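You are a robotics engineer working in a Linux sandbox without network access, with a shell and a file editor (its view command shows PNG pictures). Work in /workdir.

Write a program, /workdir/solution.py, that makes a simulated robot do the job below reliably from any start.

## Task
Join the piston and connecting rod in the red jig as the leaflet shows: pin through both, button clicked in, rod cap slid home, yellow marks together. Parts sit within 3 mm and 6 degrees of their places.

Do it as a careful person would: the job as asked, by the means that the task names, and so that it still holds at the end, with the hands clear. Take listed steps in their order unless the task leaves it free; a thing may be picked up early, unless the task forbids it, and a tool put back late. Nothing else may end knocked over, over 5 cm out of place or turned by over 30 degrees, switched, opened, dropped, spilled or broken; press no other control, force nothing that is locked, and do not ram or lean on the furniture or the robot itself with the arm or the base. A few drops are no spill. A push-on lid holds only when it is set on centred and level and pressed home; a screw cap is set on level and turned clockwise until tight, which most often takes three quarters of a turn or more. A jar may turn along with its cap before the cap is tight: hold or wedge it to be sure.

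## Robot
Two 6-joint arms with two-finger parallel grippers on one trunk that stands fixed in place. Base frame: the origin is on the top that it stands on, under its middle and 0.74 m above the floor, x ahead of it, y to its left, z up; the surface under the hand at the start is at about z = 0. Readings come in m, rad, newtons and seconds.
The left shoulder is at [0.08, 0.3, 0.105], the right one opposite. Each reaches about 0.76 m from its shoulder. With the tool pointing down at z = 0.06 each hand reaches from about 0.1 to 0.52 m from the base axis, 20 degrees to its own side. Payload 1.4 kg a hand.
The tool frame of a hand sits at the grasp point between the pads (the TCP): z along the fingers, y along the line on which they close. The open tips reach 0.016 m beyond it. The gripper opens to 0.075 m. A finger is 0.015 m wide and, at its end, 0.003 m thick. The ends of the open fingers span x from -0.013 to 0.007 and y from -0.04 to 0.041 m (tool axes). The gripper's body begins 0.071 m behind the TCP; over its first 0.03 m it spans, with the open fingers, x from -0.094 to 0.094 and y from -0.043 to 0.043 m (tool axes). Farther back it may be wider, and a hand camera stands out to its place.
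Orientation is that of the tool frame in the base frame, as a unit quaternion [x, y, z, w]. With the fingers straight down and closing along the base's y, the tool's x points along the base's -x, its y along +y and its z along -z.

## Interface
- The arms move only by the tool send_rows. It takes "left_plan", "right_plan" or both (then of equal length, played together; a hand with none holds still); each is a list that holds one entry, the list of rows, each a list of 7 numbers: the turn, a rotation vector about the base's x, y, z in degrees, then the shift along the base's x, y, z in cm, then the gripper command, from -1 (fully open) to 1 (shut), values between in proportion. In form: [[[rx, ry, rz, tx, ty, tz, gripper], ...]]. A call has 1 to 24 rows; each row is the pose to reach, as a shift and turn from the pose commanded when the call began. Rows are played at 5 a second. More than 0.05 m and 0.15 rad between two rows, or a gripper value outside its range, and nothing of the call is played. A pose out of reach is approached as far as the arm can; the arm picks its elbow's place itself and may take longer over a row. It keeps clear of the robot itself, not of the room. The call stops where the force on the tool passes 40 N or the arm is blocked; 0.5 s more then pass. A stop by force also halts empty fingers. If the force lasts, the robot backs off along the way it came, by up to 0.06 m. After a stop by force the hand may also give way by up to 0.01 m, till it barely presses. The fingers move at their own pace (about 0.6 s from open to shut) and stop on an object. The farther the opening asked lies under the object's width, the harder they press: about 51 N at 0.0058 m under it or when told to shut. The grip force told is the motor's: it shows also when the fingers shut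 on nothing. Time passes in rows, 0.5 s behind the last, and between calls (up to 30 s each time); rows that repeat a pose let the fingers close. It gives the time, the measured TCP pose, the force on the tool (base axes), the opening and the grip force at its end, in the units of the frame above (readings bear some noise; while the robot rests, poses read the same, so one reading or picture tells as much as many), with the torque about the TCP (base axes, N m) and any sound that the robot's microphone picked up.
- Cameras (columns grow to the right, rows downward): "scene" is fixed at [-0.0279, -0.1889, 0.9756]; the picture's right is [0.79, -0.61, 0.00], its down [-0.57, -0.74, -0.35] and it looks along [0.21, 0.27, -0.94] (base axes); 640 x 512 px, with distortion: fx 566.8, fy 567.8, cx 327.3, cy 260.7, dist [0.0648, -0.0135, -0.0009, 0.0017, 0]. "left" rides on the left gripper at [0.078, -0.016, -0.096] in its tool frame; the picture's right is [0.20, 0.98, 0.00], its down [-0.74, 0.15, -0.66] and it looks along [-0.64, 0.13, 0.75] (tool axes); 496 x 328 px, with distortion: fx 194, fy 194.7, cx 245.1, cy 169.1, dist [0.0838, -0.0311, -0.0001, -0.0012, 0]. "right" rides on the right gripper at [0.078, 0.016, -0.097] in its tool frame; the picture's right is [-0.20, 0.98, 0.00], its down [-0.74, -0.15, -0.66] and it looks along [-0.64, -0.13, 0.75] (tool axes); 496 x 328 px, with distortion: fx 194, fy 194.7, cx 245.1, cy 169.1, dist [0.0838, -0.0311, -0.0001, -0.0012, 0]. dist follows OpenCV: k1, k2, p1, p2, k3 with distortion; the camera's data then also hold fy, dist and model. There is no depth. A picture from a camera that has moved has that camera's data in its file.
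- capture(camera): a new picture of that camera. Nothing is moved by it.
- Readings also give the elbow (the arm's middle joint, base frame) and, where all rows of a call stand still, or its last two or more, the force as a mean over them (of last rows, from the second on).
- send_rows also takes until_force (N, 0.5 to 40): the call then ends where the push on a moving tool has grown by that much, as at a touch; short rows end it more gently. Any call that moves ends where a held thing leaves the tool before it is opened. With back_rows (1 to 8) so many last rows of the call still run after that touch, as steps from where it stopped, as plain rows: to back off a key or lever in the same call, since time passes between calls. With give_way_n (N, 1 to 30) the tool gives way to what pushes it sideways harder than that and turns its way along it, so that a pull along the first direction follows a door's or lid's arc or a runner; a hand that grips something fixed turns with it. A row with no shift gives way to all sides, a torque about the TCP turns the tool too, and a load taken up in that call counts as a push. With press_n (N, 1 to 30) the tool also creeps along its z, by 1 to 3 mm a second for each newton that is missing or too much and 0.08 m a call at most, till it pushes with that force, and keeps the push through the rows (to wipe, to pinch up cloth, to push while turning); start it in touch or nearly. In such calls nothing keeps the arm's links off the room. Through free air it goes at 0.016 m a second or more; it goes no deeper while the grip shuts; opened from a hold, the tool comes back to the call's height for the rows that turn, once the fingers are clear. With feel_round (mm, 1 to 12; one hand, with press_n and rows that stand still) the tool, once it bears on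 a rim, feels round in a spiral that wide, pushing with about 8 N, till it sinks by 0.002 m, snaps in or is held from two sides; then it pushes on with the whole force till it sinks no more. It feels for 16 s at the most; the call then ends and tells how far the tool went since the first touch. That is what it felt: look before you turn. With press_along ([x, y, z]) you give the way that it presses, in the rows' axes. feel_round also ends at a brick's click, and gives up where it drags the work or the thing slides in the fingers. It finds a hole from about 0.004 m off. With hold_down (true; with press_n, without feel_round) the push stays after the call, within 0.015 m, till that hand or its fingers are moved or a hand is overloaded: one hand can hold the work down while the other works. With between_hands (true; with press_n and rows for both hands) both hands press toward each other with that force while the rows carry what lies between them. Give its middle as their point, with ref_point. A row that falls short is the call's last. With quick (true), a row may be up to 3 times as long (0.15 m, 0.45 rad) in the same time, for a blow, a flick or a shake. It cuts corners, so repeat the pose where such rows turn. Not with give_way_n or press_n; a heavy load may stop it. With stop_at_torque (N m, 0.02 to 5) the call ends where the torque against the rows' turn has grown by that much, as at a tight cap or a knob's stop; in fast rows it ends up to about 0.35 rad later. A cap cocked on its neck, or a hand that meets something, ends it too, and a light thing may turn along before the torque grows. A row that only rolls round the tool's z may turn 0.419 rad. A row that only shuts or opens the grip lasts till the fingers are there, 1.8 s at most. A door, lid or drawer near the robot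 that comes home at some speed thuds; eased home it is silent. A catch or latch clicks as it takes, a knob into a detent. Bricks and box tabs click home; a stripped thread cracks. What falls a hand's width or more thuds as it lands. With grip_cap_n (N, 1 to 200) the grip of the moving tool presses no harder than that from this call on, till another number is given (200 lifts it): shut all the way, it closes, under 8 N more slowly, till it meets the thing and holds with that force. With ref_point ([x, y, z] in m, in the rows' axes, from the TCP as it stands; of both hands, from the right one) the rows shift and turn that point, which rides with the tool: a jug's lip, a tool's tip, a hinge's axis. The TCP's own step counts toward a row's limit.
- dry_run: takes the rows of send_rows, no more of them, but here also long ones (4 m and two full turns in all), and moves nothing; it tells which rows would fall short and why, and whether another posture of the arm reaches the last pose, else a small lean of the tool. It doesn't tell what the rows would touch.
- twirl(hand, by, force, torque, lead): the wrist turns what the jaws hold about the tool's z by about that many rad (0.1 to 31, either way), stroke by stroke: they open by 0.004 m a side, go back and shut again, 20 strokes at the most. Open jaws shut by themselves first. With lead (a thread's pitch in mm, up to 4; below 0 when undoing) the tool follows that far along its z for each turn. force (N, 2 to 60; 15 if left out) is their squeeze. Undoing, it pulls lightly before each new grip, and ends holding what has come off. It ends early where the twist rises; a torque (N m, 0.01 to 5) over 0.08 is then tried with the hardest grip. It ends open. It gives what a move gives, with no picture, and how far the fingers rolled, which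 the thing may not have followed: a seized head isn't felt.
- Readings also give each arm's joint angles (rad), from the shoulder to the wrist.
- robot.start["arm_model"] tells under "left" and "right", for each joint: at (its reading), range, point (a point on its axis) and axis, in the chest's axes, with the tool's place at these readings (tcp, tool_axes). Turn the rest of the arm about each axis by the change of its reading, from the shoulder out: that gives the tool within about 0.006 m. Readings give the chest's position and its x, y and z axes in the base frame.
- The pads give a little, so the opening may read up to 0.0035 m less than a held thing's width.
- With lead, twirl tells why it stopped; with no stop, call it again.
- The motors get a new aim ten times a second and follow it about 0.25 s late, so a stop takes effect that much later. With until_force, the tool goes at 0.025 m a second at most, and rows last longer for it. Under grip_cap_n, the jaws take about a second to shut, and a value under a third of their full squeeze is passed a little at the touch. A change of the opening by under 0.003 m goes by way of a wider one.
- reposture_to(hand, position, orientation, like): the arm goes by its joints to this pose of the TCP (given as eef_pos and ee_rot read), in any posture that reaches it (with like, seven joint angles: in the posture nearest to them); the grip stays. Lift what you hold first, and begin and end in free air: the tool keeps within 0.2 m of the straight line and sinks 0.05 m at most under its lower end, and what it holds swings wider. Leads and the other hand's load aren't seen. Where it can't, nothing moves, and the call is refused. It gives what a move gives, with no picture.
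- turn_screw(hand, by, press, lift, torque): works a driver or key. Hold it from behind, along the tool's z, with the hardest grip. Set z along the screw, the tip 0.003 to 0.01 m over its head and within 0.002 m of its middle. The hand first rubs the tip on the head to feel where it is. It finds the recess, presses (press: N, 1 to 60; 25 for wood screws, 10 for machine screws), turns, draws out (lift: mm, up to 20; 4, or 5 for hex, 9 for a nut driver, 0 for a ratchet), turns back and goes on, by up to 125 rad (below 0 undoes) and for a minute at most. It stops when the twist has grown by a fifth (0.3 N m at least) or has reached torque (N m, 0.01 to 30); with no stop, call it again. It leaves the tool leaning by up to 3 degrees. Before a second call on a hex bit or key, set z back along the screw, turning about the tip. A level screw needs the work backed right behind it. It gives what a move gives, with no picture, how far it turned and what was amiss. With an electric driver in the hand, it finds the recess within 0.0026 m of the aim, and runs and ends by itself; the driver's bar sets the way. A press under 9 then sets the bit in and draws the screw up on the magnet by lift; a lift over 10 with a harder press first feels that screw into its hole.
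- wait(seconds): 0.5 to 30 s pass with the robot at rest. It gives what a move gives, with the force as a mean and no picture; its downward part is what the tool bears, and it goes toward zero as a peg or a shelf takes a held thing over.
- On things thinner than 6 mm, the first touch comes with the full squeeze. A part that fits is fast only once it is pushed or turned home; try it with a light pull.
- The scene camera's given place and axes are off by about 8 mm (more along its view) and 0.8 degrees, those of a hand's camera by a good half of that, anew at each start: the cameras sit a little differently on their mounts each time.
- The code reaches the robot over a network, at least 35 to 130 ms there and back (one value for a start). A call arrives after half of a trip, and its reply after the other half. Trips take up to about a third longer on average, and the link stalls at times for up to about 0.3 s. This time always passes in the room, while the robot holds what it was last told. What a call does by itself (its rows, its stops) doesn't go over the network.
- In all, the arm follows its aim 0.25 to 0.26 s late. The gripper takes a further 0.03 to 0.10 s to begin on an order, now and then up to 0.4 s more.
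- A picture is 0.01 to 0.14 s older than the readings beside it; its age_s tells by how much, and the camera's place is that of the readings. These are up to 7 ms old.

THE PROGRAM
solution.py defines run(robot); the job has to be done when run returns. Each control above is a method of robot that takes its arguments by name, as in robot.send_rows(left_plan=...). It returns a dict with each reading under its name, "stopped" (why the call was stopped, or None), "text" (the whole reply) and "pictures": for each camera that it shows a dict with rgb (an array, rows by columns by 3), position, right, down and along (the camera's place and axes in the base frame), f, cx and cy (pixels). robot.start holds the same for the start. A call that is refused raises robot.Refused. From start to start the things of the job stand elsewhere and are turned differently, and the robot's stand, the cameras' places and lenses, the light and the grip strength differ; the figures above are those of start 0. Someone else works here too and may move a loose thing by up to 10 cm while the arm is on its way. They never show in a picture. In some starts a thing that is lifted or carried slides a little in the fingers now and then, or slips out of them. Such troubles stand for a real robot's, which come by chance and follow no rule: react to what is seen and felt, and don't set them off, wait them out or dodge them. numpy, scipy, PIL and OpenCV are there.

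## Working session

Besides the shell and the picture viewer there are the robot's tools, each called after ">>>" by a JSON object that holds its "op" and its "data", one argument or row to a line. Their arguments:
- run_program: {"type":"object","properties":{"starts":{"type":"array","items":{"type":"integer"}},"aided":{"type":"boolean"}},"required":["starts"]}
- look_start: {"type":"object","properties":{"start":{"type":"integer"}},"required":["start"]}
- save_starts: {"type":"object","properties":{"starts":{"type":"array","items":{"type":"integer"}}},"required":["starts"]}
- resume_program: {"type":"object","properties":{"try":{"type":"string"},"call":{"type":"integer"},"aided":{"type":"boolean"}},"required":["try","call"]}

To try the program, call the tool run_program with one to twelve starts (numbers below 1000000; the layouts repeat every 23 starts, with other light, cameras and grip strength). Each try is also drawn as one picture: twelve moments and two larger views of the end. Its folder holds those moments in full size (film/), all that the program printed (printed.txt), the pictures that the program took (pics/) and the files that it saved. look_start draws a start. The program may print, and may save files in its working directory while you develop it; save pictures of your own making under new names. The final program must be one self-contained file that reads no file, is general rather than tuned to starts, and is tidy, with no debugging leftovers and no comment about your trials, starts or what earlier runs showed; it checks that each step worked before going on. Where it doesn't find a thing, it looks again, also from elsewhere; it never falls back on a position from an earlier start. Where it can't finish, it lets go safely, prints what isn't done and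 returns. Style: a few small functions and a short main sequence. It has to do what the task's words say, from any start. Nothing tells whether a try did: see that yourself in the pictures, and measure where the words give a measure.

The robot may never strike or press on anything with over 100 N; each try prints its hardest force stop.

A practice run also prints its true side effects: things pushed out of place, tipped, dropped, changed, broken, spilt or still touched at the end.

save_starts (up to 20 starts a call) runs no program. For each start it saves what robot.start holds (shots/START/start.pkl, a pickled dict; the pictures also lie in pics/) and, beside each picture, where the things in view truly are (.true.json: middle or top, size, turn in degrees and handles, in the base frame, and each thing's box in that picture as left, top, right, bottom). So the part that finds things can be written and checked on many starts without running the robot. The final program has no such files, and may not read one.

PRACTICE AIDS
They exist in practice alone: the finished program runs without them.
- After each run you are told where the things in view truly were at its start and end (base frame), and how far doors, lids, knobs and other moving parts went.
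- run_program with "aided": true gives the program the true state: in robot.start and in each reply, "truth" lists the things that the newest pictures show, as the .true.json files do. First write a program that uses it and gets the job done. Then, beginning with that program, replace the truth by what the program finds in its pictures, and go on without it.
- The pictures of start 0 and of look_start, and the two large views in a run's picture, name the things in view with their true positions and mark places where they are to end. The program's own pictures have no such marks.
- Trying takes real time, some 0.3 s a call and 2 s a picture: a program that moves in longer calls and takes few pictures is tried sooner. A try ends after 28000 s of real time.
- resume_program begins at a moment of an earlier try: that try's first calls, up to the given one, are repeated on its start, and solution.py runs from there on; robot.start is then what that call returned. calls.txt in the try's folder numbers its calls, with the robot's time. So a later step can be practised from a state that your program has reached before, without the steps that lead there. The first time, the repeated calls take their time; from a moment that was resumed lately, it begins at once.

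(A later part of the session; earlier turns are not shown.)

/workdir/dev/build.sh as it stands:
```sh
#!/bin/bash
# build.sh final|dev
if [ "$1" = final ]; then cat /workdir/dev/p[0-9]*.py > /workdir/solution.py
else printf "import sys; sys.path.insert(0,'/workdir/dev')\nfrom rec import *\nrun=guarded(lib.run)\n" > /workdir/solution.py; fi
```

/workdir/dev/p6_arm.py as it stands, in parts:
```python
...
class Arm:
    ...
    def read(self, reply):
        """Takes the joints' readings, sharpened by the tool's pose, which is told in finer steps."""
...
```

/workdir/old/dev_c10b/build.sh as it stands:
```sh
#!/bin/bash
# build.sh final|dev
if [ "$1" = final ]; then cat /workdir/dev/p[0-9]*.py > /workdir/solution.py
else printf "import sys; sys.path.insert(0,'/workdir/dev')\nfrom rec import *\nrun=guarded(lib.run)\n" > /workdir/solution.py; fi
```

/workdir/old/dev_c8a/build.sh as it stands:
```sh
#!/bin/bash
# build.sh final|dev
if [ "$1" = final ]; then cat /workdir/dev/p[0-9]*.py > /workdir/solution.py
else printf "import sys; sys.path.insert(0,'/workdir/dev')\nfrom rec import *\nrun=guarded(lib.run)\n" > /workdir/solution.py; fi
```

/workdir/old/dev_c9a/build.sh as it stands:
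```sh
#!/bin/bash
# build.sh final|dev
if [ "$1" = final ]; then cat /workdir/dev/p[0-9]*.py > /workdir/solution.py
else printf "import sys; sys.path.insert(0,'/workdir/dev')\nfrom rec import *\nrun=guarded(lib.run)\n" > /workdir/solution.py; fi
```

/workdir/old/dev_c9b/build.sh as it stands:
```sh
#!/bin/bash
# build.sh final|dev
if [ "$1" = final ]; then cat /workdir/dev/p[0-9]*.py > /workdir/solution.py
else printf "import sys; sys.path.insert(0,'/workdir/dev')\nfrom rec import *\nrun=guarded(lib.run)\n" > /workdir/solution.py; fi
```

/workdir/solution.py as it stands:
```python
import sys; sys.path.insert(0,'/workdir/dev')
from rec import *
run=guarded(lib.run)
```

```bash
cd /workdir; dev/build.sh final; python3 -m py_compile solution.py && echo compiled; wc solution.py; python3 -m pyflakes solution.py 2>&1 | head; python3 - <<'E'
import ast,collections,re
src=open('/workdir/solution.py').read(); t=ast.parse(src)
defs=set()
for n in ast.walk(t):
    if isinstance(n,(ast.FunctionDef,ast.ClassDef)): defs.add(n.name)
for n in t.body:
    if isinstance(n,ast.Assign):
        for x in ast.walk(n.targets[0]):
            if isinstance(x,ast.Name): defs.add(x.id)
attrs={n.attr for n in ast.walk(t) if isinstance(n,ast.Attribute) and isinstance(n.ctx,ast.Store)}
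loads=collections.Counter([n.id for n in ast.walk(t) if isinstance(n,ast.Name) and isinstance(n.ctx,ast.Load)]+[n.attr for n in ast.walk(t) if isinstance(n,ast.Attribute) and isinstance(n.ctx,ast.Load)])
print('unused',[d for d in defs|attrs if not loads[d]])
print('longest line',max(map(len,src.splitlines())), 'open(' in src, 'pickle' in src)
E
```

```text
compiled
  2154  12803 102249 solution.py
python3.13: No module named pyflakes
unused ['run', '__init__']
longest line 131 False False
```

>>> {"op": "run_program", "data": {
  "starts": [300,301,302,303,304,305]
}}

```text
start 300: the program ran to its end; ended at 992 s after 303 calls; force stops 0; side effects: none; picture: runs/029_start300/film.png
truly, at the start (base frame, m): piston middle [0.383, 0.226, 0.038], turned 93.0 degrees; connecting rod middle [0.384, -0.002, 0.01], turned -93.0 degrees; gudgeon pin middle [0.337, 0.027, 0.009], turned 90.0 degrees; rod cap middle [0.336, -0.246, 0.01], turned 0.0 degrees; pin button middle [0.261, -0.326, 0.012], turned 1.0 degrees; rod nut carton middle [0.613, -0.399, 0.027], turned -88.0 degrees; leaflet middle [0.545, 0.022, 0.133], turned -89.0 degrees; rod nut carton middle [0.624, -0.487, 0.027], turned -87.0 degrees; rod nut carton middle [0.608, -0.575, 0.027], turned -86.0 degrees; scraper ring carton middle [0.623, 0.582, 0.04], turned -86.0 degrees; scraper ring carton middle [0.62, 0.675, 0.04], turned -87.0 degrees
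truly, at the end (base frame, m): piston middle [0.255, 0.14, 0.052], turned -90.0 degrees; connecting rod middle [0.255, 0.057, 0.051], turned -90.0 degrees; rod cap middle [0.256, -0.018, 0.052], turned -90.0 degrees; pin button middle [0.255, 0.136, 0.083], turned 54.0 degrees
piston in the cradle: done
pin through piston and rod: done
button clicked in: done
cap slid home: done

start 301: the program ran to its end; ended at 839 s after 285 calls; force stops 0; side effects: none; picture: runs/029_start301/film.png
truly, at the start (base frame, m): piston middle [0.271, 0.202, 0.038], turned -153.0 degrees; connecting rod middle [0.348, -0.009, 0.01], turned -88.0 degrees; gudgeon pin middle [0.322, -0.369, 0.024], turned -99.0 degrees; rod cap middle [0.117, -0.058, 0.01], turned 43.0 degrees; pin button middle [0.275, -0.066, 0.008], turned -93.0 degrees; scraper ring carton middle [0.573, 0.439, 0.04], turned -96.0 degrees; rod nut carton middle [0.563, -0.449, 0.027], turned -88.0 degrees; leaflet middle [0.524, 0.024, 0.133], turned -87.0 degrees; scraper ring carton middle [0.573, 0.532, 0.04], turned -86.0 degrees; rod nut carton middle [0.574, -0.537, 0.027], turned -87.0 degrees; rod nut carton middle [0.558, -0.625, 0.027], turned -86.0 degrees; scraper ring carton middle [0.57, 0.625, 0.04], turned -87.0 degrees
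truly, at the end (base frame, m): piston middle [0.205, 0.09, 0.052], turned -90.0 degrees; connecting rod middle [0.205, 0.008, 0.051], turned -90.0 degrees; rod cap middle [0.206, -0.068, 0.052], turned -90.0 degrees; pin button middle [0.205, 0.086, 0.083], turned 177.0 degrees; scraper ring carton middle [0.573, 0.439, 0.04], turned -96.0 degrees
piston in the cradle: done
pin through piston and rod: done
button clicked in: done
cap slid home: done

start 302: the program ran to its end; ended at 717 s after 244 calls; force stops 0; side effects: none; picture: runs/029_start302/film.png
truly, at the start (base frame, m): piston middle [0.247, 0.175, 0.038], turned -84.0 degrees; connecting rod middle [0.385, 0.109, 0.01], turned 78.0 degrees; gudgeon pin middle [0.305, -0.389, 0.024], turned -126.0 degrees; rod cap middle [0.114, -0.124, 0.01], turned -121.0 degrees; pin button middle [0.362, -0.178, 0.008], turned -139.0 degrees; scraper ring carton middle [0.623, 0.439, 0.04], turned -96.0 degrees; rod nut carton middle [0.613, -0.449, 0.027], turned -88.0 degrees; leaflet middle [0.593, 0.052, 0.133], turned -91.0 degrees; scraper ring carton middle [0.623, 0.532, 0.04], turned -86.0 degrees; rod nut carton middle [0.624, -0.537, 0.027], turned -87.0 degrees; rod nut carton middle [0.608, -0.625, 0.027], turned -86.0 degrees; scraper ring carton middle [0.62, 0.625, 0.04], turned -87.0 degrees
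truly, at the end (base frame, m): piston middle [0.255, 0.09, 0.052], turned -90.0 degrees; connecting rod middle [0.255, 0.007, 0.051], turned -90.0 degrees; rod cap middle [0.255, -0.068, 0.052], turned -90.0 degrees; pin button middle [0.255, 0.086, 0.083], turned -111.0 degrees
piston in the cradle: done
pin through piston and rod: done
button clicked in: done
cap slid home: done

start 303: the program ran to its end; ended at 910 s after 290 calls; force stops 0; side effects: none; picture: runs/029_start303/film.png
truly, at the start (base frame, m): piston middle [0.154, 0.143, 0.038], turned -163.0 degrees; connecting rod middle [0.368, 0.143, 0.01], turned -74.0 degrees; gudgeon pin middle [0.157, -0.182, 0.024], turned 37.0 degrees; rod cap middle [0.173, -0.051, 0.01], turned 138.0 degrees; pin button middle [0.323, -0.244, 0.008], turned 76.0 degrees; rod nut carton middle [0.613, -0.299, 0.027], turned -88.0 degrees; rod nut carton middle [0.624, -0.387, 0.027], turned -87.0 degrees; rod nut carton middle [0.608, -0.475, 0.027], turned -86.0 degrees; leaflet middle [0.584, 0.057, 0.133], turned -83.0 degrees; scraper ring carton middle [0.623, 0.589, 0.04], turned -96.0 degrees
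truly, at the end (base frame, m): piston middle [0.255, 0.24, 0.052], turned -90.0 degrees; connecting rod middle [0.255, 0.158, 0.051], turned -90.0 degrees; rod cap middle [0.255, 0.082, 0.052], turned -90.0 degrees; pin button middle [0.255, 0.236, 0.083], turned -53.0 degrees; rod nut carton middle [0.613, -0.299, 0.027], turned -88.0 degrees
piston in the cradle: done
pin through piston and rod: done
button clicked in: done
cap slid home: done

start 304: the program ran to its end; ended at 1028 s after 344 calls; force stops 0; side effects: none; picture: runs/029_start304/film.png
truly, at the start (base frame, m): piston middle [0.311, 0.329, 0.038], turned 171.0 degrees; connecting rod middle [0.361, 0.013, 0.01], turned -98.0 degrees; gudgeon pin middle [0.323, -0.218, 0.024], turned 25.0 degrees; rod cap middle [0.325, -0.159, 0.01], turned -119.0 degrees; pin button middle [0.187, -0.181, 0.008], turned 31.0 degrees; leaflet middle [0.585, 0.149, 0.133], turned -95.0 degrees; rod nut carton middle [0.613, -0.299, 0.027], turned -88.0 degrees; rod nut carton middle [0.624, -0.387, 0.027], turned -87.0 degrees; scraper ring carton middle [0.623, 0.589, 0.04], turned -96.0 degrees
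truly, at the end (base frame, m): piston middle [0.255, 0.24, 0.052], turned -90.0 degrees; connecting rod middle [0.255, 0.157, 0.051], turned -90.0 degrees; rod cap middle [0.255, 0.082, 0.052], turned -90.0 degrees; pin button middle [0.255, 0.236, 0.083], turned 108.0 degrees; rod nut carton middle [0.613, -0.299, 0.027], turned -88.0 degrees
piston in the cradle: done
pin through piston and rod: done
button clicked in: done
cap slid home: done

start 305: the program ran to its end; ended at 1105 s after 398 calls; force stops 0; side effects: none; picture: runs/029_start305/film.png
truly, at the start (base frame, m): piston middle [0.172, 0.234, 0.038], turned -154.0 degrees; connecting rod middle [0.373, 0.087, 0.01], turned -72.0 degrees; gudgeon pin middle [0.377, -0.376, 0.024], turned 36.0 degrees; rod cap middle [0.121, -0.076, 0.01], turned 22.0 degrees; pin button middle [0.346, -0.284, 0.008], turned 151.0 degrees; rod nut carton middle [0.613, -0.399, 0.027], turned -88.0 degrees; leaflet middle [0.576, 0.075, 0.133], turned -83.0 degrees; scraper ring carton middle [0.623, 0.489, 0.04], turned -96.0 degrees; rod nut carton middle [0.608, -0.575, 0.027], turned -86.0 degrees; scraper ring carton middle [0.623, 0.582, 0.04], turned -86.0 degrees; scraper ring carton middle [0.62, 0.675, 0.04], turned -87.0 degrees
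truly, at the end (base frame, m): piston middle [0.255, 0.14, 0.052], turned -90.0 degrees; connecting rod middle [0.255, 0.058, 0.051], turned -90.0 degrees; rod cap middle [0.256, -0.018, 0.052], turned -90.0 degrees; pin button middle [0.255, 0.136, 0.083], turned -59.0 degrees
Setback: the left arm was held up: stopped in row 8 (left hand): the held thing left the tool; the commanded pose is now the measured one.
To report: the piston slipped from the fingers and was dropped.
Setback: the pin does not go down into its place.
piston in the cradle: done
pin through piston and rod: done
button clicked in: done
cap slid home: done
```

```bash
cd /workdir; ls runs | tail -8; cat dev/p[0-9]*.py | cmp - solution.py && echo "solution.py = final build"; ls runs/029_start305 runs/029_start305/film
```

```text
028_start251
028_start252
029_start300
029_start301
029_start302
029_start303
029_start304
029_start305
solution.py = final build
runs/029_start305:
calls.txt
film
film.png
pics
printed.txt
solution.py

runs/029_start305/film:
00_0s.png
01_25s.png
02_50s.png
03_103s.png
04_195s.png
05_264s.png
06_370s.png
07_468s.png
08_590s.png
09_735s.png
10_914s.png
11_1105s.png
```

View /workdir/runs/029_start305/film.png

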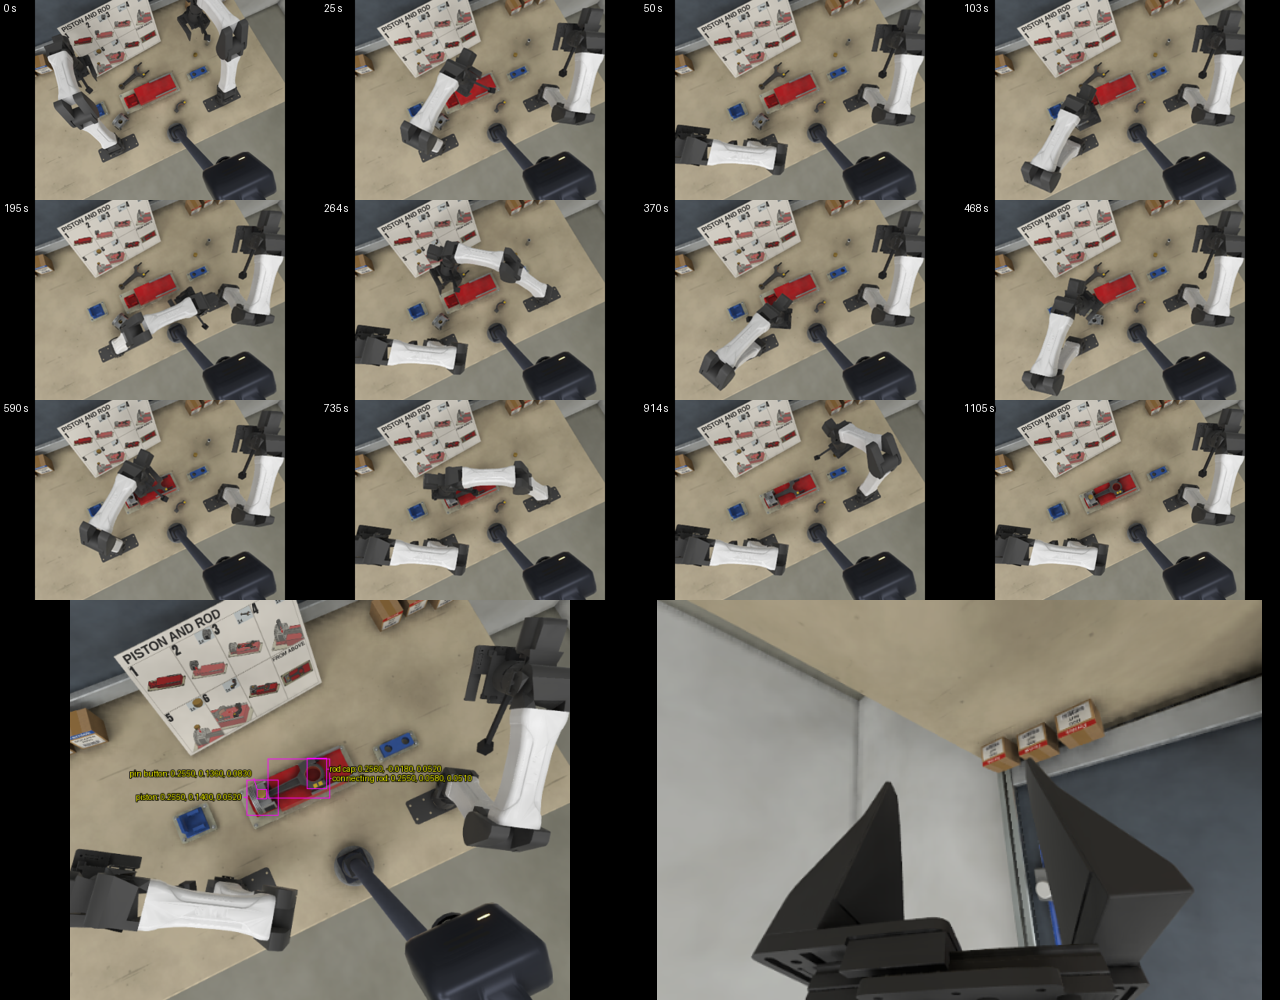

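>>> {"op": "run_program", "data": {
  "starts": [306,307,308,309,310,311]
}}

```text
start 306: the program ran to its end; ended at 969 s after 315 calls; force stops 0; side effects: none; picture: runs/030_start306/film.png
truly, at the start (base frame, m): piston middle [0.364, 0.425, 0.038], turned 150.0 degrees; connecting rod middle [0.361, 0.106, 0.01], turned -86.0 degrees; gudgeon pin middle [0.044, -0.071, 0.024], turned 128.0 degrees; rod cap middle [0.257, -0.256, 0.01], turned -138.0 degrees; pin button middle [0.187, 0.102, 0.008], turned 155.0 degrees; rod nut carton middle [0.613, -0.299, 0.027], turned -88.0 degrees; rod nut carton middle [0.624, -0.387, 0.027], turned -87.0 degrees; leaflet middle [0.573, 0.065, 0.133], turned -79.0 degrees; rod nut carton middle [0.608, -0.475, 0.027], turned -86.0 degrees; scraper ring carton middle [0.623, 0.589, 0.04], turned -96.0 degrees
truly, at the end (base frame, m): piston middle [0.255, 0.24, 0.052], turned -90.0 degrees; connecting rod middle [0.255, 0.157, 0.051], turned -90.0 degrees; rod cap middle [0.256, 0.082, 0.052], turned -90.0 degrees; pin button middle [0.255, 0.236, 0.083], turned -113.0 degrees; rod nut carton middle [0.613, -0.299, 0.027], turned -88.0 degrees
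Setback: the left arm was held up: stopped in row 13 (left hand): the held thing left the tool; the commanded pose is now the measured one.
To report: the piston slipped from the fingers and was dropped.
piston in the cradle: done
pin through piston and rod: done
button clicked in: done
cap slid home: done

start 307: the program ran to its end; ended at 868 s after 290 calls; force stops 0; side effects: none; picture: runs/030_start307/film.png
truly, at the start (base frame, m): piston middle [0.32, 0.404, 0.039], turned 65.0 degrees; connecting rod middle [0.367, -0.039, 0.01], turned -67.0 degrees; gudgeon pin middle [0.078, -0.142, 0.024], turned 74.0 degrees; rod cap middle [0.224, -0.157, 0.01], turned -85.0 degrees; pin button middle [0.327, -0.264, 0.008], turned -63.0 degrees; rod nut carton middle [0.613, -0.399, 0.027], turned -88.0 degrees; leaflet middle [0.566, 0.044, 0.133], turned -94.0 degrees; scraper ring carton middle [0.623, 0.489, 0.04], turned -96.0 degrees; rod nut carton middle [0.608, -0.575, 0.027], turned -86.0 degrees; scraper ring carton middle [0.623, 0.582, 0.04], turned -86.0 degrees; scraper ring carton middle [0.62, 0.675, 0.04], turned -87.0 degrees
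truly, at the end (base frame, m): piston middle [0.255, 0.14, 0.052], turned -90.0 degrees; connecting rod middle [0.255, 0.058, 0.051], turned -90.0 degrees; rod cap middle [0.255, -0.018, 0.052], turned -90.0 degrees; pin button middle [0.255, 0.136, 0.083], turned -153.0 degrees
piston in the cradle: done
pin through piston and rod: done
button clicked in: done
cap slid home: done

start 308: the program ran to its end; ended at 1237 s after 425 calls; force stops 0; side effects: none; picture: runs/030_start308/film.png
truly, at the start (base frame, m): piston middle [0.12, 0.161, 0.038], turned -63.0 degrees; connecting rod middle [0.246, 0.047, 0.01], turned 134.0 degrees; gudgeon pin middle [0.409, -0.291, 0.009], turned -127.0 degrees; rod cap middle [0.602, -0.25, 0.01], turned 165.0 degrees; pin button middle [0.376, -0.092, 0.008], turned 80.0 degrees; scraper ring carton middle [0.236, 0.433, 0.04], turned -51.0 degrees; leaflet middle [0.485, 0.104, 0.133], turned -37.0 degrees; scraper ring carton middle [0.17, 0.498, 0.04], turned -41.0 degrees; scraper ring carton middle [0.103, 0.562, 0.04], turned -42.0 degrees
truly, at the end (base frame, m): piston middle [0.223, -0.074, 0.052], turned -45.0 degrees; connecting rod middle [0.281, -0.132, 0.051], turned -45.0 degrees; rod cap middle [0.334, -0.186, 0.052], turned -45.0 degrees; pin button middle [0.226, -0.077, 0.083], turned 5.0 degrees; scraper ring carton middle [0.236, 0.433, 0.04], turned -51.0 degrees; scraper ring carton middle [0.17, 0.498, 0.04], turned -41.0 degrees; scraper ring carton middle [0.103, 0.562, 0.04], turned -42.0 degrees; leaflet middle [0.485, 0.104, 0.133], turned -37.0 degrees
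Setback: the fingers missed the cap.
piston in the cradle: done
pin through piston and rod: done
button clicked in: done
cap slid home: done

start 309: the program ran to its end; ended at 897 s after 301 calls; force stops 0; side effects: none; picture: runs/030_start309/film.png
truly, at the start (base frame, m): piston middle [0.354, 0.298, 0.038], turned 1.0 degrees; connecting rod middle [0.155, 0.04, 0.01], turned 92.0 degrees; gudgeon pin middle [0.339, 0.035, 0.009], turned -88.0 degrees; rod cap middle [0.414, -0.263, 0.01], turned -2.0 degrees; pin button middle [0.419, -0.17, 0.008], turned -165.0 degrees; leaflet middle [0.547, 0.084, 0.133], turned -84.0 degrees; rod nut carton middle [0.613, -0.399, 0.027], turned -88.0 degrees; scraper ring carton middle [0.623, 0.489, 0.04], turned -96.0 degrees; rod nut carton middle [0.608, -0.575, 0.027], turned -86.0 degrees; scraper ring carton middle [0.623, 0.582, 0.04], turned -86.0 degrees; scraper ring carton middle [0.62, 0.675, 0.04], turned -87.0 degrees
truly, at the end (base frame, m): piston middle [0.255, 0.14, 0.052], turned -90.0 degrees; connecting rod middle [0.255, 0.058, 0.051], turned -90.0 degrees; rod cap middle [0.256, -0.018, 0.052], turned -90.0 degrees; pin button middle [0.255, 0.136, 0.083], turned -54.0 degrees
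piston in the cradle: done
pin through piston and rod: done
button clicked in: done
cap slid home: done

start 310: the program ran to its end; ended at 766 s after 274 calls; force stops 0; side effects: none; picture: runs/030_start310/film.png
truly, at the start (base frame, m): piston middle [0.346, 0.329, 0.038], turned 162.0 degrees; connecting rod middle [0.356, -0.082, 0.01], turned -93.0 degrees; gudgeon pin middle [0.345, -0.258, 0.024], turned 27.0 degrees; rod cap middle [0.21, -0.209, 0.01], turned 148.0 degrees; pin button middle [0.435, -0.164, 0.008], turned 75.0 degrees; scraper ring carton middle [0.623, 0.439, 0.04], turned -96.0 degrees; scraper ring carton middle [0.623, 0.532, 0.04], turned -86.0 degrees; leaflet middle [0.583, -0.005, 0.133], turned -86.0 degrees; rod nut carton middle [0.624, -0.537, 0.027], turned -87.0 degrees; rod nut carton middle [0.608, -0.625, 0.027], turned -86.0 degrees; scraper ring carton middle [0.62, 0.625, 0.04], turned -87.0 degrees
truly, at the end (base frame, m): piston middle [0.255, 0.09, 0.052], turned -90.0 degrees; connecting rod middle [0.255, 0.007, 0.051], turned -90.0 degrees; gudgeon pin middle [0.255, 0.086, 0.051], turned 19.0 degrees; rod cap middle [0.255, -0.068, 0.052], turned -90.0 degrees; pin button middle [0.255, 0.086, 0.083], turned -136.0 degrees
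piston in the cradle: done
pin through piston and rod: done
button clicked in: done
cap slid home: done

start 311: the program ran to its end; ended at 756 s after 260 calls; force stops 0; side effects: none; picture: runs/030_start311/film.png
truly, at the start (base frame, m): piston middle [0.402, 0.256, 0.038], turned 36.0 degrees; connecting rod middle [0.378, 0.017, 0.01], turned -88.0 degrees; gudgeon pin middle [0.304, -0.181, 0.024], turned 15.0 degrees; rod cap middle [0.399, -0.152, 0.01], turned -28.0 degrees; pin button middle [0.25, -0.15, 0.008], turned -148.0 degrees; rod nut carton middle [0.613, -0.399, 0.027], turned -88.0 degrees; scraper ring carton middle [0.623, 0.489, 0.04], turned -96.0 degrees; leaflet middle [0.588, 0.014, 0.133], turned -86.0 degrees; rod nut carton middle [0.608, -0.575, 0.027], turned -86.0 degrees; scraper ring carton middle [0.623, 0.582, 0.04], turned -86.0 degrees; scraper ring carton middle [0.62, 0.675, 0.04], turned -87.0 degrees
truly, at the end (base frame, m): piston middle [0.255, 0.14, 0.052], turned -90.0 degrees; connecting rod middle [0.255, 0.058, 0.051], turned -90.0 degrees; rod cap middle [0.255, -0.018, 0.052], turned -90.0 degrees; pin button middle [0.255, 0.136, 0.083], turned -176.0 degrees
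piston in the cradle: done
pin through piston and rod: done
button clicked in: done
cap slid home: done
```

```bash
cd /workdir; cp solution.py old/solution_030.py; for s in 305 306; do d=$(ls -d runs/0[23][09]_start$s); echo $d; grep -n -i "left the tool\|thud" $d/calls.txt | cut -c1-250; done; head -3 runs/030_start306/calls.txt | cut -c1-250; python3 - <<'E'
from PIL import Image
import glob
ims=[]
for d in sorted(glob.glob('/workdir/runs/029_start*')+glob.glob('/workdir/runs/030_start*')):
    im=Image.open(sorted(glob.glob(d+'/film/*.png'))[-1]).convert('RGB')
    import numpy as np
    a=np.asarray(im).astype(int); m=(a[...,0]>1.8*a[...,1])&(a[...,0]>1.8*a[...,2])&(a[...,0]>70)
    import cv2
    n,l,st,c=cv2.connectedComponentsWithStats(cv2.dilate(m.astype('uint8'),np.ones((9,9))))
    k=1+st[1:,4].argmax(); x,y=c[k]
    ims.append(im.crop((int(x-90),int(y-60),int(x+90),int(y+60))).resize((450,300),Image.LANCZOS))
S=Image.new('RGB',(1800,900))
for i,im in enumerate(ims): S.paste(im,(i%4*450,i//4*300))
S.save('/workdir/dev/v/ends.png')
E
```

```text
runs/029_start305
runs/030_start306
1 3.9 s send_rows
2 7.7 s send_rows
3 7.7 s captureTraceback (most recent call last):
  File "<stdin>", line 14, in <module>
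    fp = builtins.open(filename, "w+b")
FileNotFoundError: [Errno 2] No such file or directory: '/workdir/dev/v/ends.png'
```

```bash
cd /workdir; mkdir -p v; python3 - <<'E'
from PIL import Image
import glob, cv2, numpy as np
ims=[]
for d in sorted(glob.glob('/workdir/runs/029_start*')+glob.glob('/workdir/runs/030_start*')):
    im=Image.open(sorted(glob.glob(d+'/film/*.png'))[-1]).convert('RGB')
    a=np.asarray(im).astype(int); m=(a[...,0]>1.8*a[...,1])&(a[...,0]>1.8*a[...,2])&(a[...,0]>70)
    n,l,st,c=cv2.connectedComponentsWithStats(cv2.dilate(m.astype('uint8'),np.ones((9,9))))
    k=1+st[1:,4].argmax(); x,y=c[k]
    ims.append(im.crop((int(x-90),int(y-60),int(x+90),int(y+60))).resize((450,300),Image.LANCZOS))
S=Image.new('RGB',(1800,900))
for i,im in enumerate(ims): S.paste(im,(i%4*450,i//4*300))
S.save('/workdir/v/ends.png')
E
echo ok
```

```text
ok
```

View /workdir/v/ends.png

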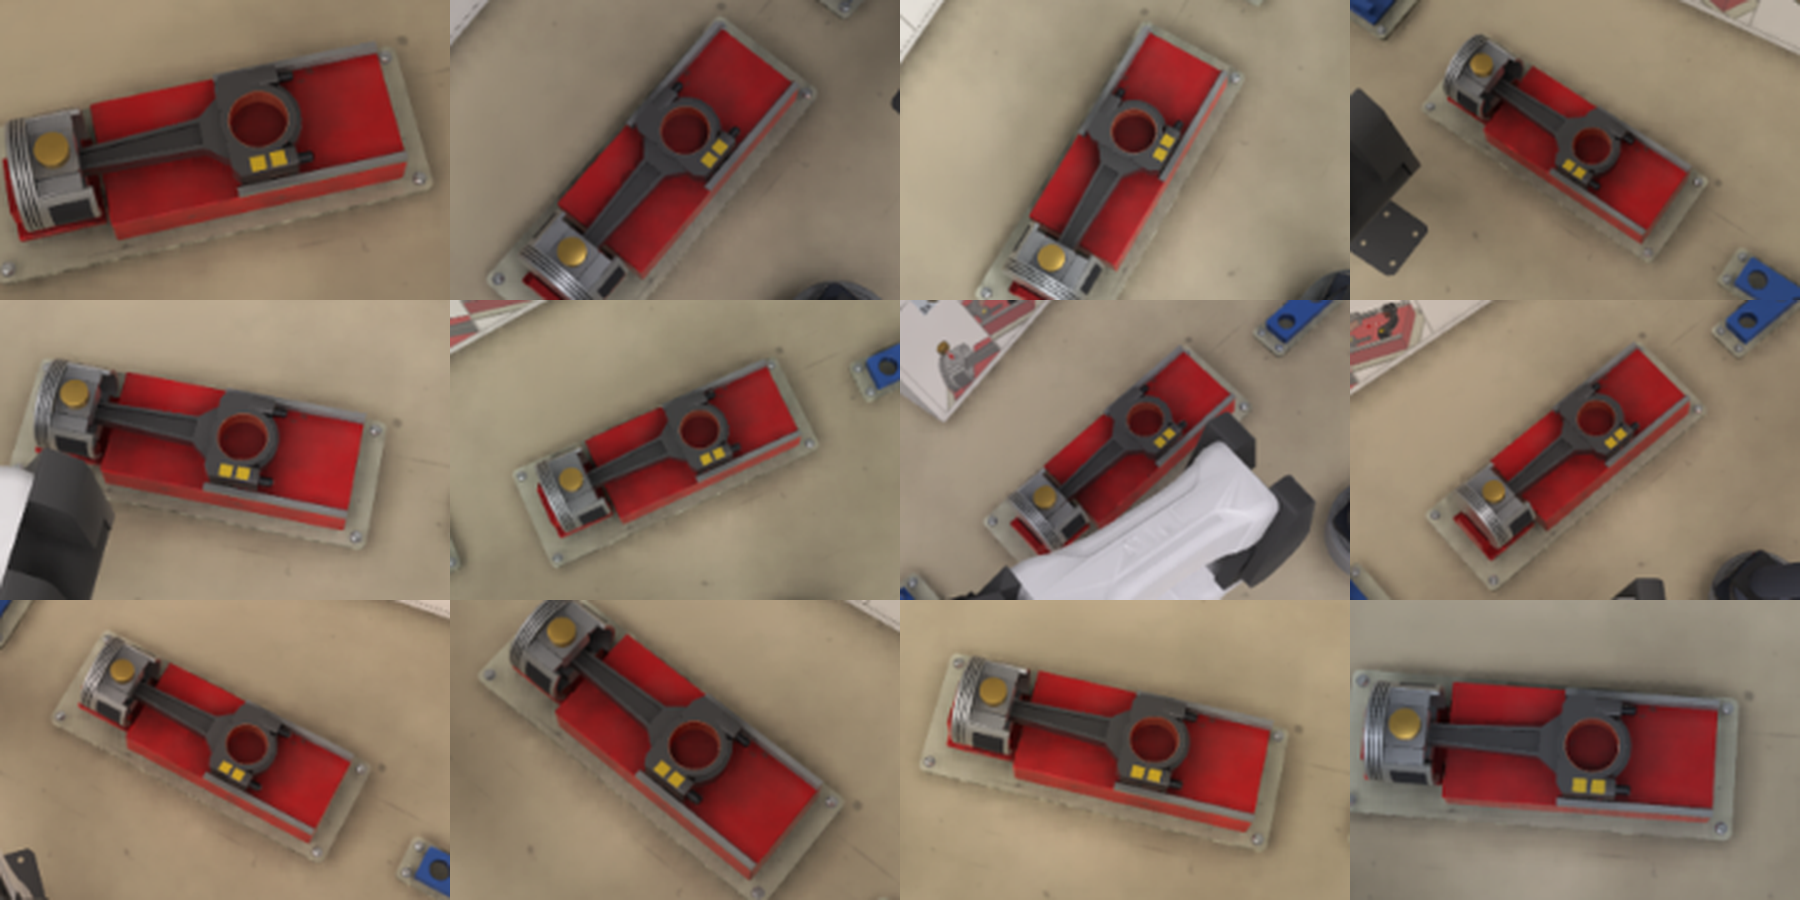

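>>> {"op": "run_program", "data": {
  "starts": [312,313,314,315,316,317]
}}

```text
start 312: the program ran to its end; ended at 855 s after 301 calls; force stops 0; side effects: none; picture: runs/031_start312/film.png
truly, at the start (base frame, m): piston middle [0.147, -0.009, 0.038], turned -175.0 degrees; connecting rod middle [0.379, -0.115, 0.01], turned -73.0 degrees; gudgeon pin middle [0.195, -0.482, 0.009], turned -89.0 degrees; rod cap middle [0.403, -0.419, 0.01], turned 172.0 degrees; pin button middle [0.156, -0.513, 0.008], turned -39.0 degrees; leaflet middle [0.588, -0.181, 0.133], turned -86.0 degrees; scraper ring carton middle [0.623, 0.289, 0.04], turned -96.0 degrees; scraper ring carton middle [0.623, 0.382, 0.04], turned -86.0 degrees; rod nut carton middle [0.613, -0.599, 0.027], turned -88.0 degrees
truly, at the end (base frame, m): piston middle [0.255, -0.06, 0.052], turned -90.0 degrees; connecting rod middle [0.255, -0.142, 0.051], turned -90.0 degrees; rod cap middle [0.254, -0.218, 0.052], turned -90.0 degrees; pin button middle [0.255, -0.064, 0.083], turned 31.0 degrees
piston in the cradle: done
pin through piston and rod: done
button clicked in: done
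cap slid home: done

start 313: the program ran to its end; ended at 887 s after 271 calls; force stops 0; side effects: none; picture: runs/031_start313/film.png
truly, at the start (base frame, m): piston middle [0.303, 0.415, 0.038], turned 168.0 degrees; connecting rod middle [0.347, 0.22, 0.01], turned -83.0 degrees; gudgeon pin middle [0.361, -0.081, 0.024], turned 155.0 degrees; rod cap middle [0.396, -0.258, 0.01], turned 11.0 degrees; pin button middle [0.176, 0.007, 0.008], turned -175.0 degrees; rod nut carton middle [0.613, -0.399, 0.027], turned -88.0 degrees; leaflet middle [0.577, -0.069, 0.133], turned -87.0 degrees; scraper ring carton middle [0.623, 0.489, 0.04], turned -96.0 degrees; rod nut carton middle [0.624, -0.487, 0.027], turned -87.0 degrees; rod nut carton middle [0.608, -0.575, 0.027], turned -86.0 degrees; scraper ring carton middle [0.623, 0.582, 0.04], turned -86.0 degrees; scraper ring carton middle [0.62, 0.675, 0.04], turned -87.0 degrees
truly, at the end (base frame, m): piston middle [0.255, 0.14, 0.052], turned -90.0 degrees; connecting rod middle [0.255, 0.058, 0.051], turned -90.0 degrees; rod cap middle [0.256, -0.018, 0.052], turned -90.0 degrees; pin button middle [0.255, 0.136, 0.083], turned 96.0 degrees
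piston in the cradle: done
pin through piston and rod: done
button clicked in: done
cap slid home: done

start 314: the program ran to its end; ended at 1050 s after 345 calls; force stops 0; side effects: none; picture: runs/031_start314/film.png
truly, at the start (base frame, m): piston middle [0.25, 0.337, 0.038], turned -11.0 degrees; connecting rod middle [0.282, 0.007, 0.01], turned -73.0 degrees; gudgeon pin middle [0.002, -0.193, 0.024], turned 159.0 degrees; rod cap middle [0.254, -0.183, 0.01], turned 161.0 degrees; pin button middle [0.168, -0.168, 0.011], turned -144.0 degrees; rod nut carton middle [0.513, -0.399, 0.027], turned -88.0 degrees; rod nut carton middle [0.524, -0.487, 0.027], turned -87.0 degrees; leaflet middle [0.483, 0.032, 0.133], turned -84.0 degrees; rod nut carton middle [0.508, -0.575, 0.027], turned -86.0 degrees; scraper ring carton middle [0.523, 0.582, 0.04], turned -86.0 degrees; scraper ring carton middle [0.52, 0.675, 0.04], turned -87.0 degrees
truly, at the end (base frame, m): piston middle [0.155, 0.14, 0.052], turned -90.0 degrees; connecting rod middle [0.155, 0.058, 0.051], turned -90.0 degrees; rod cap middle [0.155, -0.018, 0.052], turned -90.0 degrees; pin button middle [0.155, 0.136, 0.083], turned 126.0 degrees; rod nut carton middle [0.513, -0.399, 0.027], turned -88.0 degrees; rod nut carton middle [0.524, -0.487, 0.027], turned -87.0 degrees; rod nut carton middle [0.508, -0.575, 0.027], turned -86.0 degrees
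Setback: the left arm was held up: out of reach.
piston in the cradle: done
pin through piston and rod: done
button clicked in: done
cap slid home: done

start 315: the program ran to its end; ended at 723 s after 238 calls; force stops 0; side effects: none; picture: runs/031_start315/film.png
truly, at the start (base frame, m): piston middle [0.345, 0.479, 0.039], turned 8.0 degrees; connecting rod middle [0.377, 0.204, 0.01], turned 92.0 degrees; gudgeon pin middle [0.129, -0.012, 0.024], turned 81.0 degrees; rod cap middle [0.427, 0.003, 0.01], turned -12.0 degrees; pin button middle [0.171, -0.189, 0.008], turned -116.0 degrees; leaflet middle [0.583, 0.266, 0.133], turned -89.0 degrees; rod nut carton middle [0.613, -0.299, 0.027], turned -88.0 degrees; rod nut carton middle [0.624, -0.387, 0.027], turned -87.0 degrees; scraper ring carton middle [0.623, 0.589, 0.04], turned -96.0 degrees
truly, at the end (base frame, m): piston middle [0.255, 0.24, 0.052], turned -90.0 degrees; connecting rod middle [0.255, 0.158, 0.051], turned -90.0 degrees; rod cap middle [0.255, 0.082, 0.052], turned -90.0 degrees; pin button middle [0.255, 0.236, 0.083], turned -100.0 degrees; rod nut carton middle [0.613, -0.299, 0.027], turned -88.0 degrees
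piston in the cradle: done
pin through piston and rod: done
button clicked in: done
cap slid home: done

start 316: the program ran to its end; ended at 852 s after 265 calls; force stops 0; side effects: none; picture: runs/031_start316/film.png
truly, at the start (base frame, m): piston middle [0.323, 0.509, 0.038], turned 85.0 degrees; connecting rod middle [0.36, 0.243, 0.01], turned -86.0 degrees; gudgeon pin middle [0.163, 0.077, 0.024], turned 159.0 degrees; rod cap middle [0.182, -0.191, 0.01], turned 163.0 degrees; pin button middle [0.162, -0.033, 0.008], turned -84.0 degrees; rod nut carton middle [0.613, -0.299, 0.027], turned -88.0 degrees; leaflet middle [0.591, 0.146, 0.133], turned -90.0 degrees; rod nut carton middle [0.624, -0.387, 0.027], turned -87.0 degrees; rod nut carton middle [0.608, -0.475, 0.027], turned -86.0 degrees; scraper ring carton middle [0.623, 0.589, 0.04], turned -96.0 degrees
truly, at the end (base frame, m): piston middle [0.255, 0.24, 0.052], turned -90.0 degrees; connecting rod middle [0.255, 0.158, 0.051], turned -90.0 degrees; rod cap middle [0.255, 0.082, 0.052], turned -90.0 degrees; pin button middle [0.255, 0.236, 0.083], turned -173.0 degrees; rod nut carton middle [0.613, -0.299, 0.027], turned -88.0 degrees
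piston in the cradle: done
pin through piston and rod: done
button clicked in: done
cap slid home: done

start 317: the program ran to its end; ended at 1175 s after 368 calls; force stops 0; side effects: none; picture: runs/031_start317/film.png
truly, at the start (base frame, m): piston middle [0.159, 0.305, 0.025], turned 5.0 degrees; connecting rod middle [0.357, -0.012, 0.01], turned -89.0 degrees; gudgeon pin middle [0.384, -0.228, 0.024], turned -117.0 degrees; rod cap middle [0.184, -0.147, 0.01], turned 41.0 degrees; pin button middle [0.187, -0.288, 0.008], turned -70.0 degrees; rod nut carton middle [0.613, -0.399, 0.027], turned -88.0 degrees; leaflet middle [0.571, 0.077, 0.133], turned -93.0 degrees; scraper ring carton middle [0.623, 0.489, 0.04], turned -96.0 degrees; rod nut carton middle [0.624, -0.487, 0.027], turned -87.0 degrees; rod nut carton middle [0.608, -0.575, 0.027], turned -86.0 degrees; scraper ring carton middle [0.623, 0.582, 0.04], turned -86.0 degrees; scraper ring carton middle [0.62, 0.675, 0.04], turned -87.0 degrees
truly, at the end (base frame, m): piston middle [0.255, 0.14, 0.052], turned -90.0 degrees; connecting rod middle [0.255, 0.058, 0.051], turned -90.0 degrees; rod cap middle [0.256, -0.018, 0.052], turned -90.0 degrees; pin button middle [0.255, 0.136, 0.083], turned -20.0 degrees
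Setback: the left arm was held up: out of reach.
Setback: the button is not under the hand.
Setback: the button is not under the hand.
piston in the cradle: done
pin through piston and rod: done
button clicked in: done
cap slid home: done
```

>>> {"op": "run_program", "data": {
  "starts": [318,319,320,321,322]
}}

```text
start 318: the program ran to its end; ended at 770 s after 253 calls; force stops 0; side effects: none; picture: runs/032_start318/film.png
truly, at the start (base frame, m): piston middle [0.152, 0.171, 0.038], turned -70.0 degrees; connecting rod middle [0.384, 0.022, 0.01], turned -89.0 degrees; gudgeon pin middle [0.328, -0.256, 0.024], turned -104.0 degrees; rod cap middle [0.36, -0.2, 0.01], turned 114.0 degrees; pin button middle [0.31, -0.14, 0.008], turned -116.0 degrees; rod nut carton middle [0.613, -0.399, 0.027], turned -88.0 degrees; scraper ring carton middle [0.623, 0.489, 0.04], turned -96.0 degrees; rod nut carton middle [0.624, -0.487, 0.027], turned -87.0 degrees; leaflet middle [0.562, -0.016, 0.133], turned -91.0 degrees; rod nut carton middle [0.608, -0.575, 0.027], turned -86.0 degrees; scraper ring carton middle [0.623, 0.582, 0.04], turned -86.0 degrees; scraper ring carton middle [0.62, 0.675, 0.04], turned -87.0 degrees
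truly, at the end (base frame, m): piston middle [0.255, 0.14, 0.052], turned -90.0 degrees; connecting rod middle [0.255, 0.058, 0.051], turned -90.0 degrees; rod cap middle [0.256, -0.018, 0.052], turned -90.0 degrees; pin button middle [0.255, 0.136, 0.083], turned -127.0 degrees
piston in the cradle: done
pin through piston and rod: done
button clicked in: done
cap slid home: done

start 319: the program ran to its end; ended at 718 s after 257 calls; force stops 0; side effects: none; picture: runs/032_start319/film.png
truly, at the start (base frame, m): piston middle [0.159, -0.121, 0.038], turned 15.0 degrees; connecting rod middle [0.318, -0.046, 0.01], turned 131.0 degrees; gudgeon pin middle [0.514, -0.575, 0.024], turned -128.0 degrees; rod cap middle [0.548, -0.328, 0.01], turned -49.0 degrees; pin button middle [0.402, -0.361, 0.008], turned 133.0 degrees; scraper ring carton middle [0.307, 0.362, 0.04], turned -51.0 degrees; scraper ring carton middle [0.241, 0.428, 0.04], turned -41.0 degrees; leaflet middle [0.609, -0.044, 0.133], turned -57.0 degrees
truly, at the end (base frame, m): piston middle [0.294, -0.145, 0.052], turned -45.0 degrees; connecting rod middle [0.352, -0.203, 0.051], turned -45.0 degrees; rod cap middle [0.405, -0.257, 0.052], turned -45.0 degrees; pin button middle [0.297, -0.148, 0.083], turned 30.0 degrees; scraper ring carton middle [0.307, 0.362, 0.04], turned -51.0 degrees; scraper ring carton middle [0.241, 0.428, 0.04], turned -41.0 degrees
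piston in the cradle: done
pin through piston and rod: done
button clicked in: done
cap slid home: done

start 320: the program ran to its end; ended at 731 s after 261 calls; force stops 0; side effects: none; picture: runs/032_start320/film.png
truly, at the start (base frame, m): piston middle [0.382, 0.431, 0.038], turned -150.0 degrees; connecting rod middle [0.363, 0.13, 0.01], turned -125.0 degrees; gudgeon pin middle [0.155, -0.015, 0.024], turned 87.0 degrees; rod cap middle [0.071, 0.094, 0.01], turned 125.0 degrees; pin button middle [0.177, 0.158, 0.008], turned 30.0 degrees; rod nut carton middle [0.293, -0.291, 0.027], turned -133.0 degrees; rod nut carton middle [0.238, -0.361, 0.027], turned -132.0 degrees; rod nut carton middle [0.165, -0.412, 0.027], turned -131.0 degrees; leaflet middle [0.623, 0.084, 0.133], turned -139.0 degrees
truly, at the end (base frame, m): piston middle [0.42, 0.343, 0.052], turned -135.0 degrees; connecting rod middle [0.362, 0.285, 0.051], turned -135.0 degrees; rod cap middle [0.309, 0.231, 0.052], turned -135.0 degrees; pin button middle [0.417, 0.34, 0.083], turned 156.0 degrees; rod nut carton middle [0.293, -0.291, 0.027], turned -133.0 degrees; rod nut carton middle [0.238, -0.361, 0.027], turned -132.0 degrees; rod nut carton middle [0.165, -0.412, 0.027], turned -131.0 degrees
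Setback: the left arm was held up: stopped in row 8 (left hand): the held thing left the tool; the commanded pose is now the measured one.
To report: the pin slipped from the fingers and was dropped.
Setback: the fingers missed the cap.
piston in the cradle: done
pin through piston and rod: done
button clicked in: done
cap slid home: done

start 321: the program ran to its end; ended at 701 s after 234 calls; force stops 0; side effects: none; picture: runs/032_start321/film.png
truly, at the start (base frame, m): piston middle [0.337, 0.392, 0.038], turned -96.0 degrees; connecting rod middle [0.364, 0.031, 0.01], turned -76.0 degrees; gudgeon pin middle [0.383, -0.25, 0.024], turned -55.0 degrees; rod cap middle [0.077, -0.102, 0.01], turned -1.0 degrees; pin button middle [0.187, -0.077, 0.008], turned -124.0 degrees; rod nut carton middle [0.613, -0.399, 0.027], turned -88.0 degrees; scraper ring carton middle [0.623, 0.489, 0.04], turned -96.0 degrees; rod nut carton middle [0.624, -0.487, 0.027], turned -87.0 degrees; leaflet middle [0.565, 0.017, 0.133], turned -83.0 degrees; rod nut carton middle [0.608, -0.575, 0.027], turned -86.0 degrees; scraper ring carton middle [0.623, 0.582, 0.04], turned -86.0 degrees; scraper ring carton middle [0.62, 0.675, 0.04], turned -87.0 degrees
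truly, at the end (base frame, m): piston middle [0.255, 0.14, 0.052], turned -90.0 degrees; connecting rod middle [0.255, 0.057, 0.051], turned -90.0 degrees; rod cap middle [0.255, -0.018, 0.052], turned -90.0 degrees; pin button middle [0.255, 0.136, 0.083], turned -32.0 degrees
piston in the cradle: done
pin through piston and rod: done
button clicked in: done
cap slid home: done

start 322: the program ran to its end; ended at 698 s after 247 calls; force stops 0; side effects: none; picture: runs/032_start322/film.png
truly, at the start (base frame, m): piston middle [0.299, 0.383, 0.038], turned -102.0 degrees; connecting rod middle [0.324, 0.192, 0.01], turned -76.0 degrees; gudgeon pin middle [0.293, -0.118, 0.024], turned 116.0 degrees; rod cap middle [0.263, -0.201, 0.01], turned -110.0 degrees; pin button middle [0.273, -0.024, 0.008], turned 71.0 degrees; rod nut carton middle [0.563, -0.349, 0.027], turned -88.0 degrees; leaflet middle [0.531, 0.108, 0.133], turned -88.0 degrees; rod nut carton middle [0.574, -0.437, 0.027], turned -87.0 degrees; rod nut carton middle [0.558, -0.525, 0.027], turned -86.0 degrees; scraper ring carton middle [0.573, 0.539, 0.04], turned -96.0 degrees; scraper ring carton middle [0.573, 0.632, 0.04], turned -86.0 degrees
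truly, at the end (base frame, m): piston middle [0.205, 0.19, 0.052], turned -90.0 degrees; connecting rod middle [0.205, 0.108, 0.051], turned -90.0 degrees; rod cap middle [0.206, 0.032, 0.052], turned -90.0 degrees; pin button middle [0.205, 0.186, 0.083], turned -16.0 degrees; rod nut carton middle [0.563, -0.349, 0.027], turned -88.0 degrees; rod nut carton middle [0.574, -0.437, 0.027], turned -87.0 degrees; rod nut carton middle [0.558, -0.525, 0.027], turned -86.0 degrees
Setback: the left arm was held up: out of reach.
piston in the cradle: done
pin through piston and rod: done
button clicked in: done
cap slid home: done
```

```bash
cd /workdir; cmp solution.py runs/032_start320/solution.py && cmp solution.py runs/029_start300/solution.py && echo same; ls runs/032_start320/pics | grep png | tr '\n' ' '; echo; cat runs/032_start320/pics/$(ls runs/032_start320/pics | grep json | sed -n 20p) | cut -c1-600; grep -c capture runs/032_start320/calls.txt
```

```text
same
000_left.png 000_right.png 000_scene.png 004_scene.png 008_scene.png 012_left.png 014_left.png 017_left.png 024_right.png 026_right.png 029_right.png 033_scene.png 037_left.png 040_left.png 043_left.png 046_left.png 049_left.png 052_left.png 054_left.png 057_left.png 060_left.png 062_left.png 065_left.png 068_left.png 071_left.png 076_left.png 079_left.png 081_left.png 085_left.png 088_left.png 093_left.png 095_left.png 098_left.png 100_left.png 106_left.png 109_left.png 111_left.png 116_left.png 118_left.png 123_left.png 125_left.png 131_left.png 138_left.png 142_left.png 144_left.png 147_left.png 149_left.png 159_left.png 161_left.png 163_left.png 165_left.png 169_left.png 171_left.png 177_left.png 181_left.png 183_left.png 192_left.png 195_left.png 197_left.png 202_left.png 206_left.png 208_left.png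 216_left.png 218_left.png 221_left.png 227_left.png 230_left.png 232_left.png 240_left.png 242_left.png 244_left.png 248_left.png 250_left.png 255_left.png 259_left.png 261_left.png 268_left.png 271_left.png 275_left.png 278_left.png 290_left.png 294_left.png 
{"position": [0.13, 0.1937, 0.1753], "right": [0.6205, 0.7841, -0.0097], "down": [0.611, -0.4757, 0.6328], "along": [0.4915, -0.3986, -0.7743], "f": 194.0, "cx": 245.1, "cy": 169.1, "fy": 194.7, "dist": [0.0838, -0.0311, -0.0001, -0.0012, 0], "model": "radial", "age_s": 0.034}
79
```

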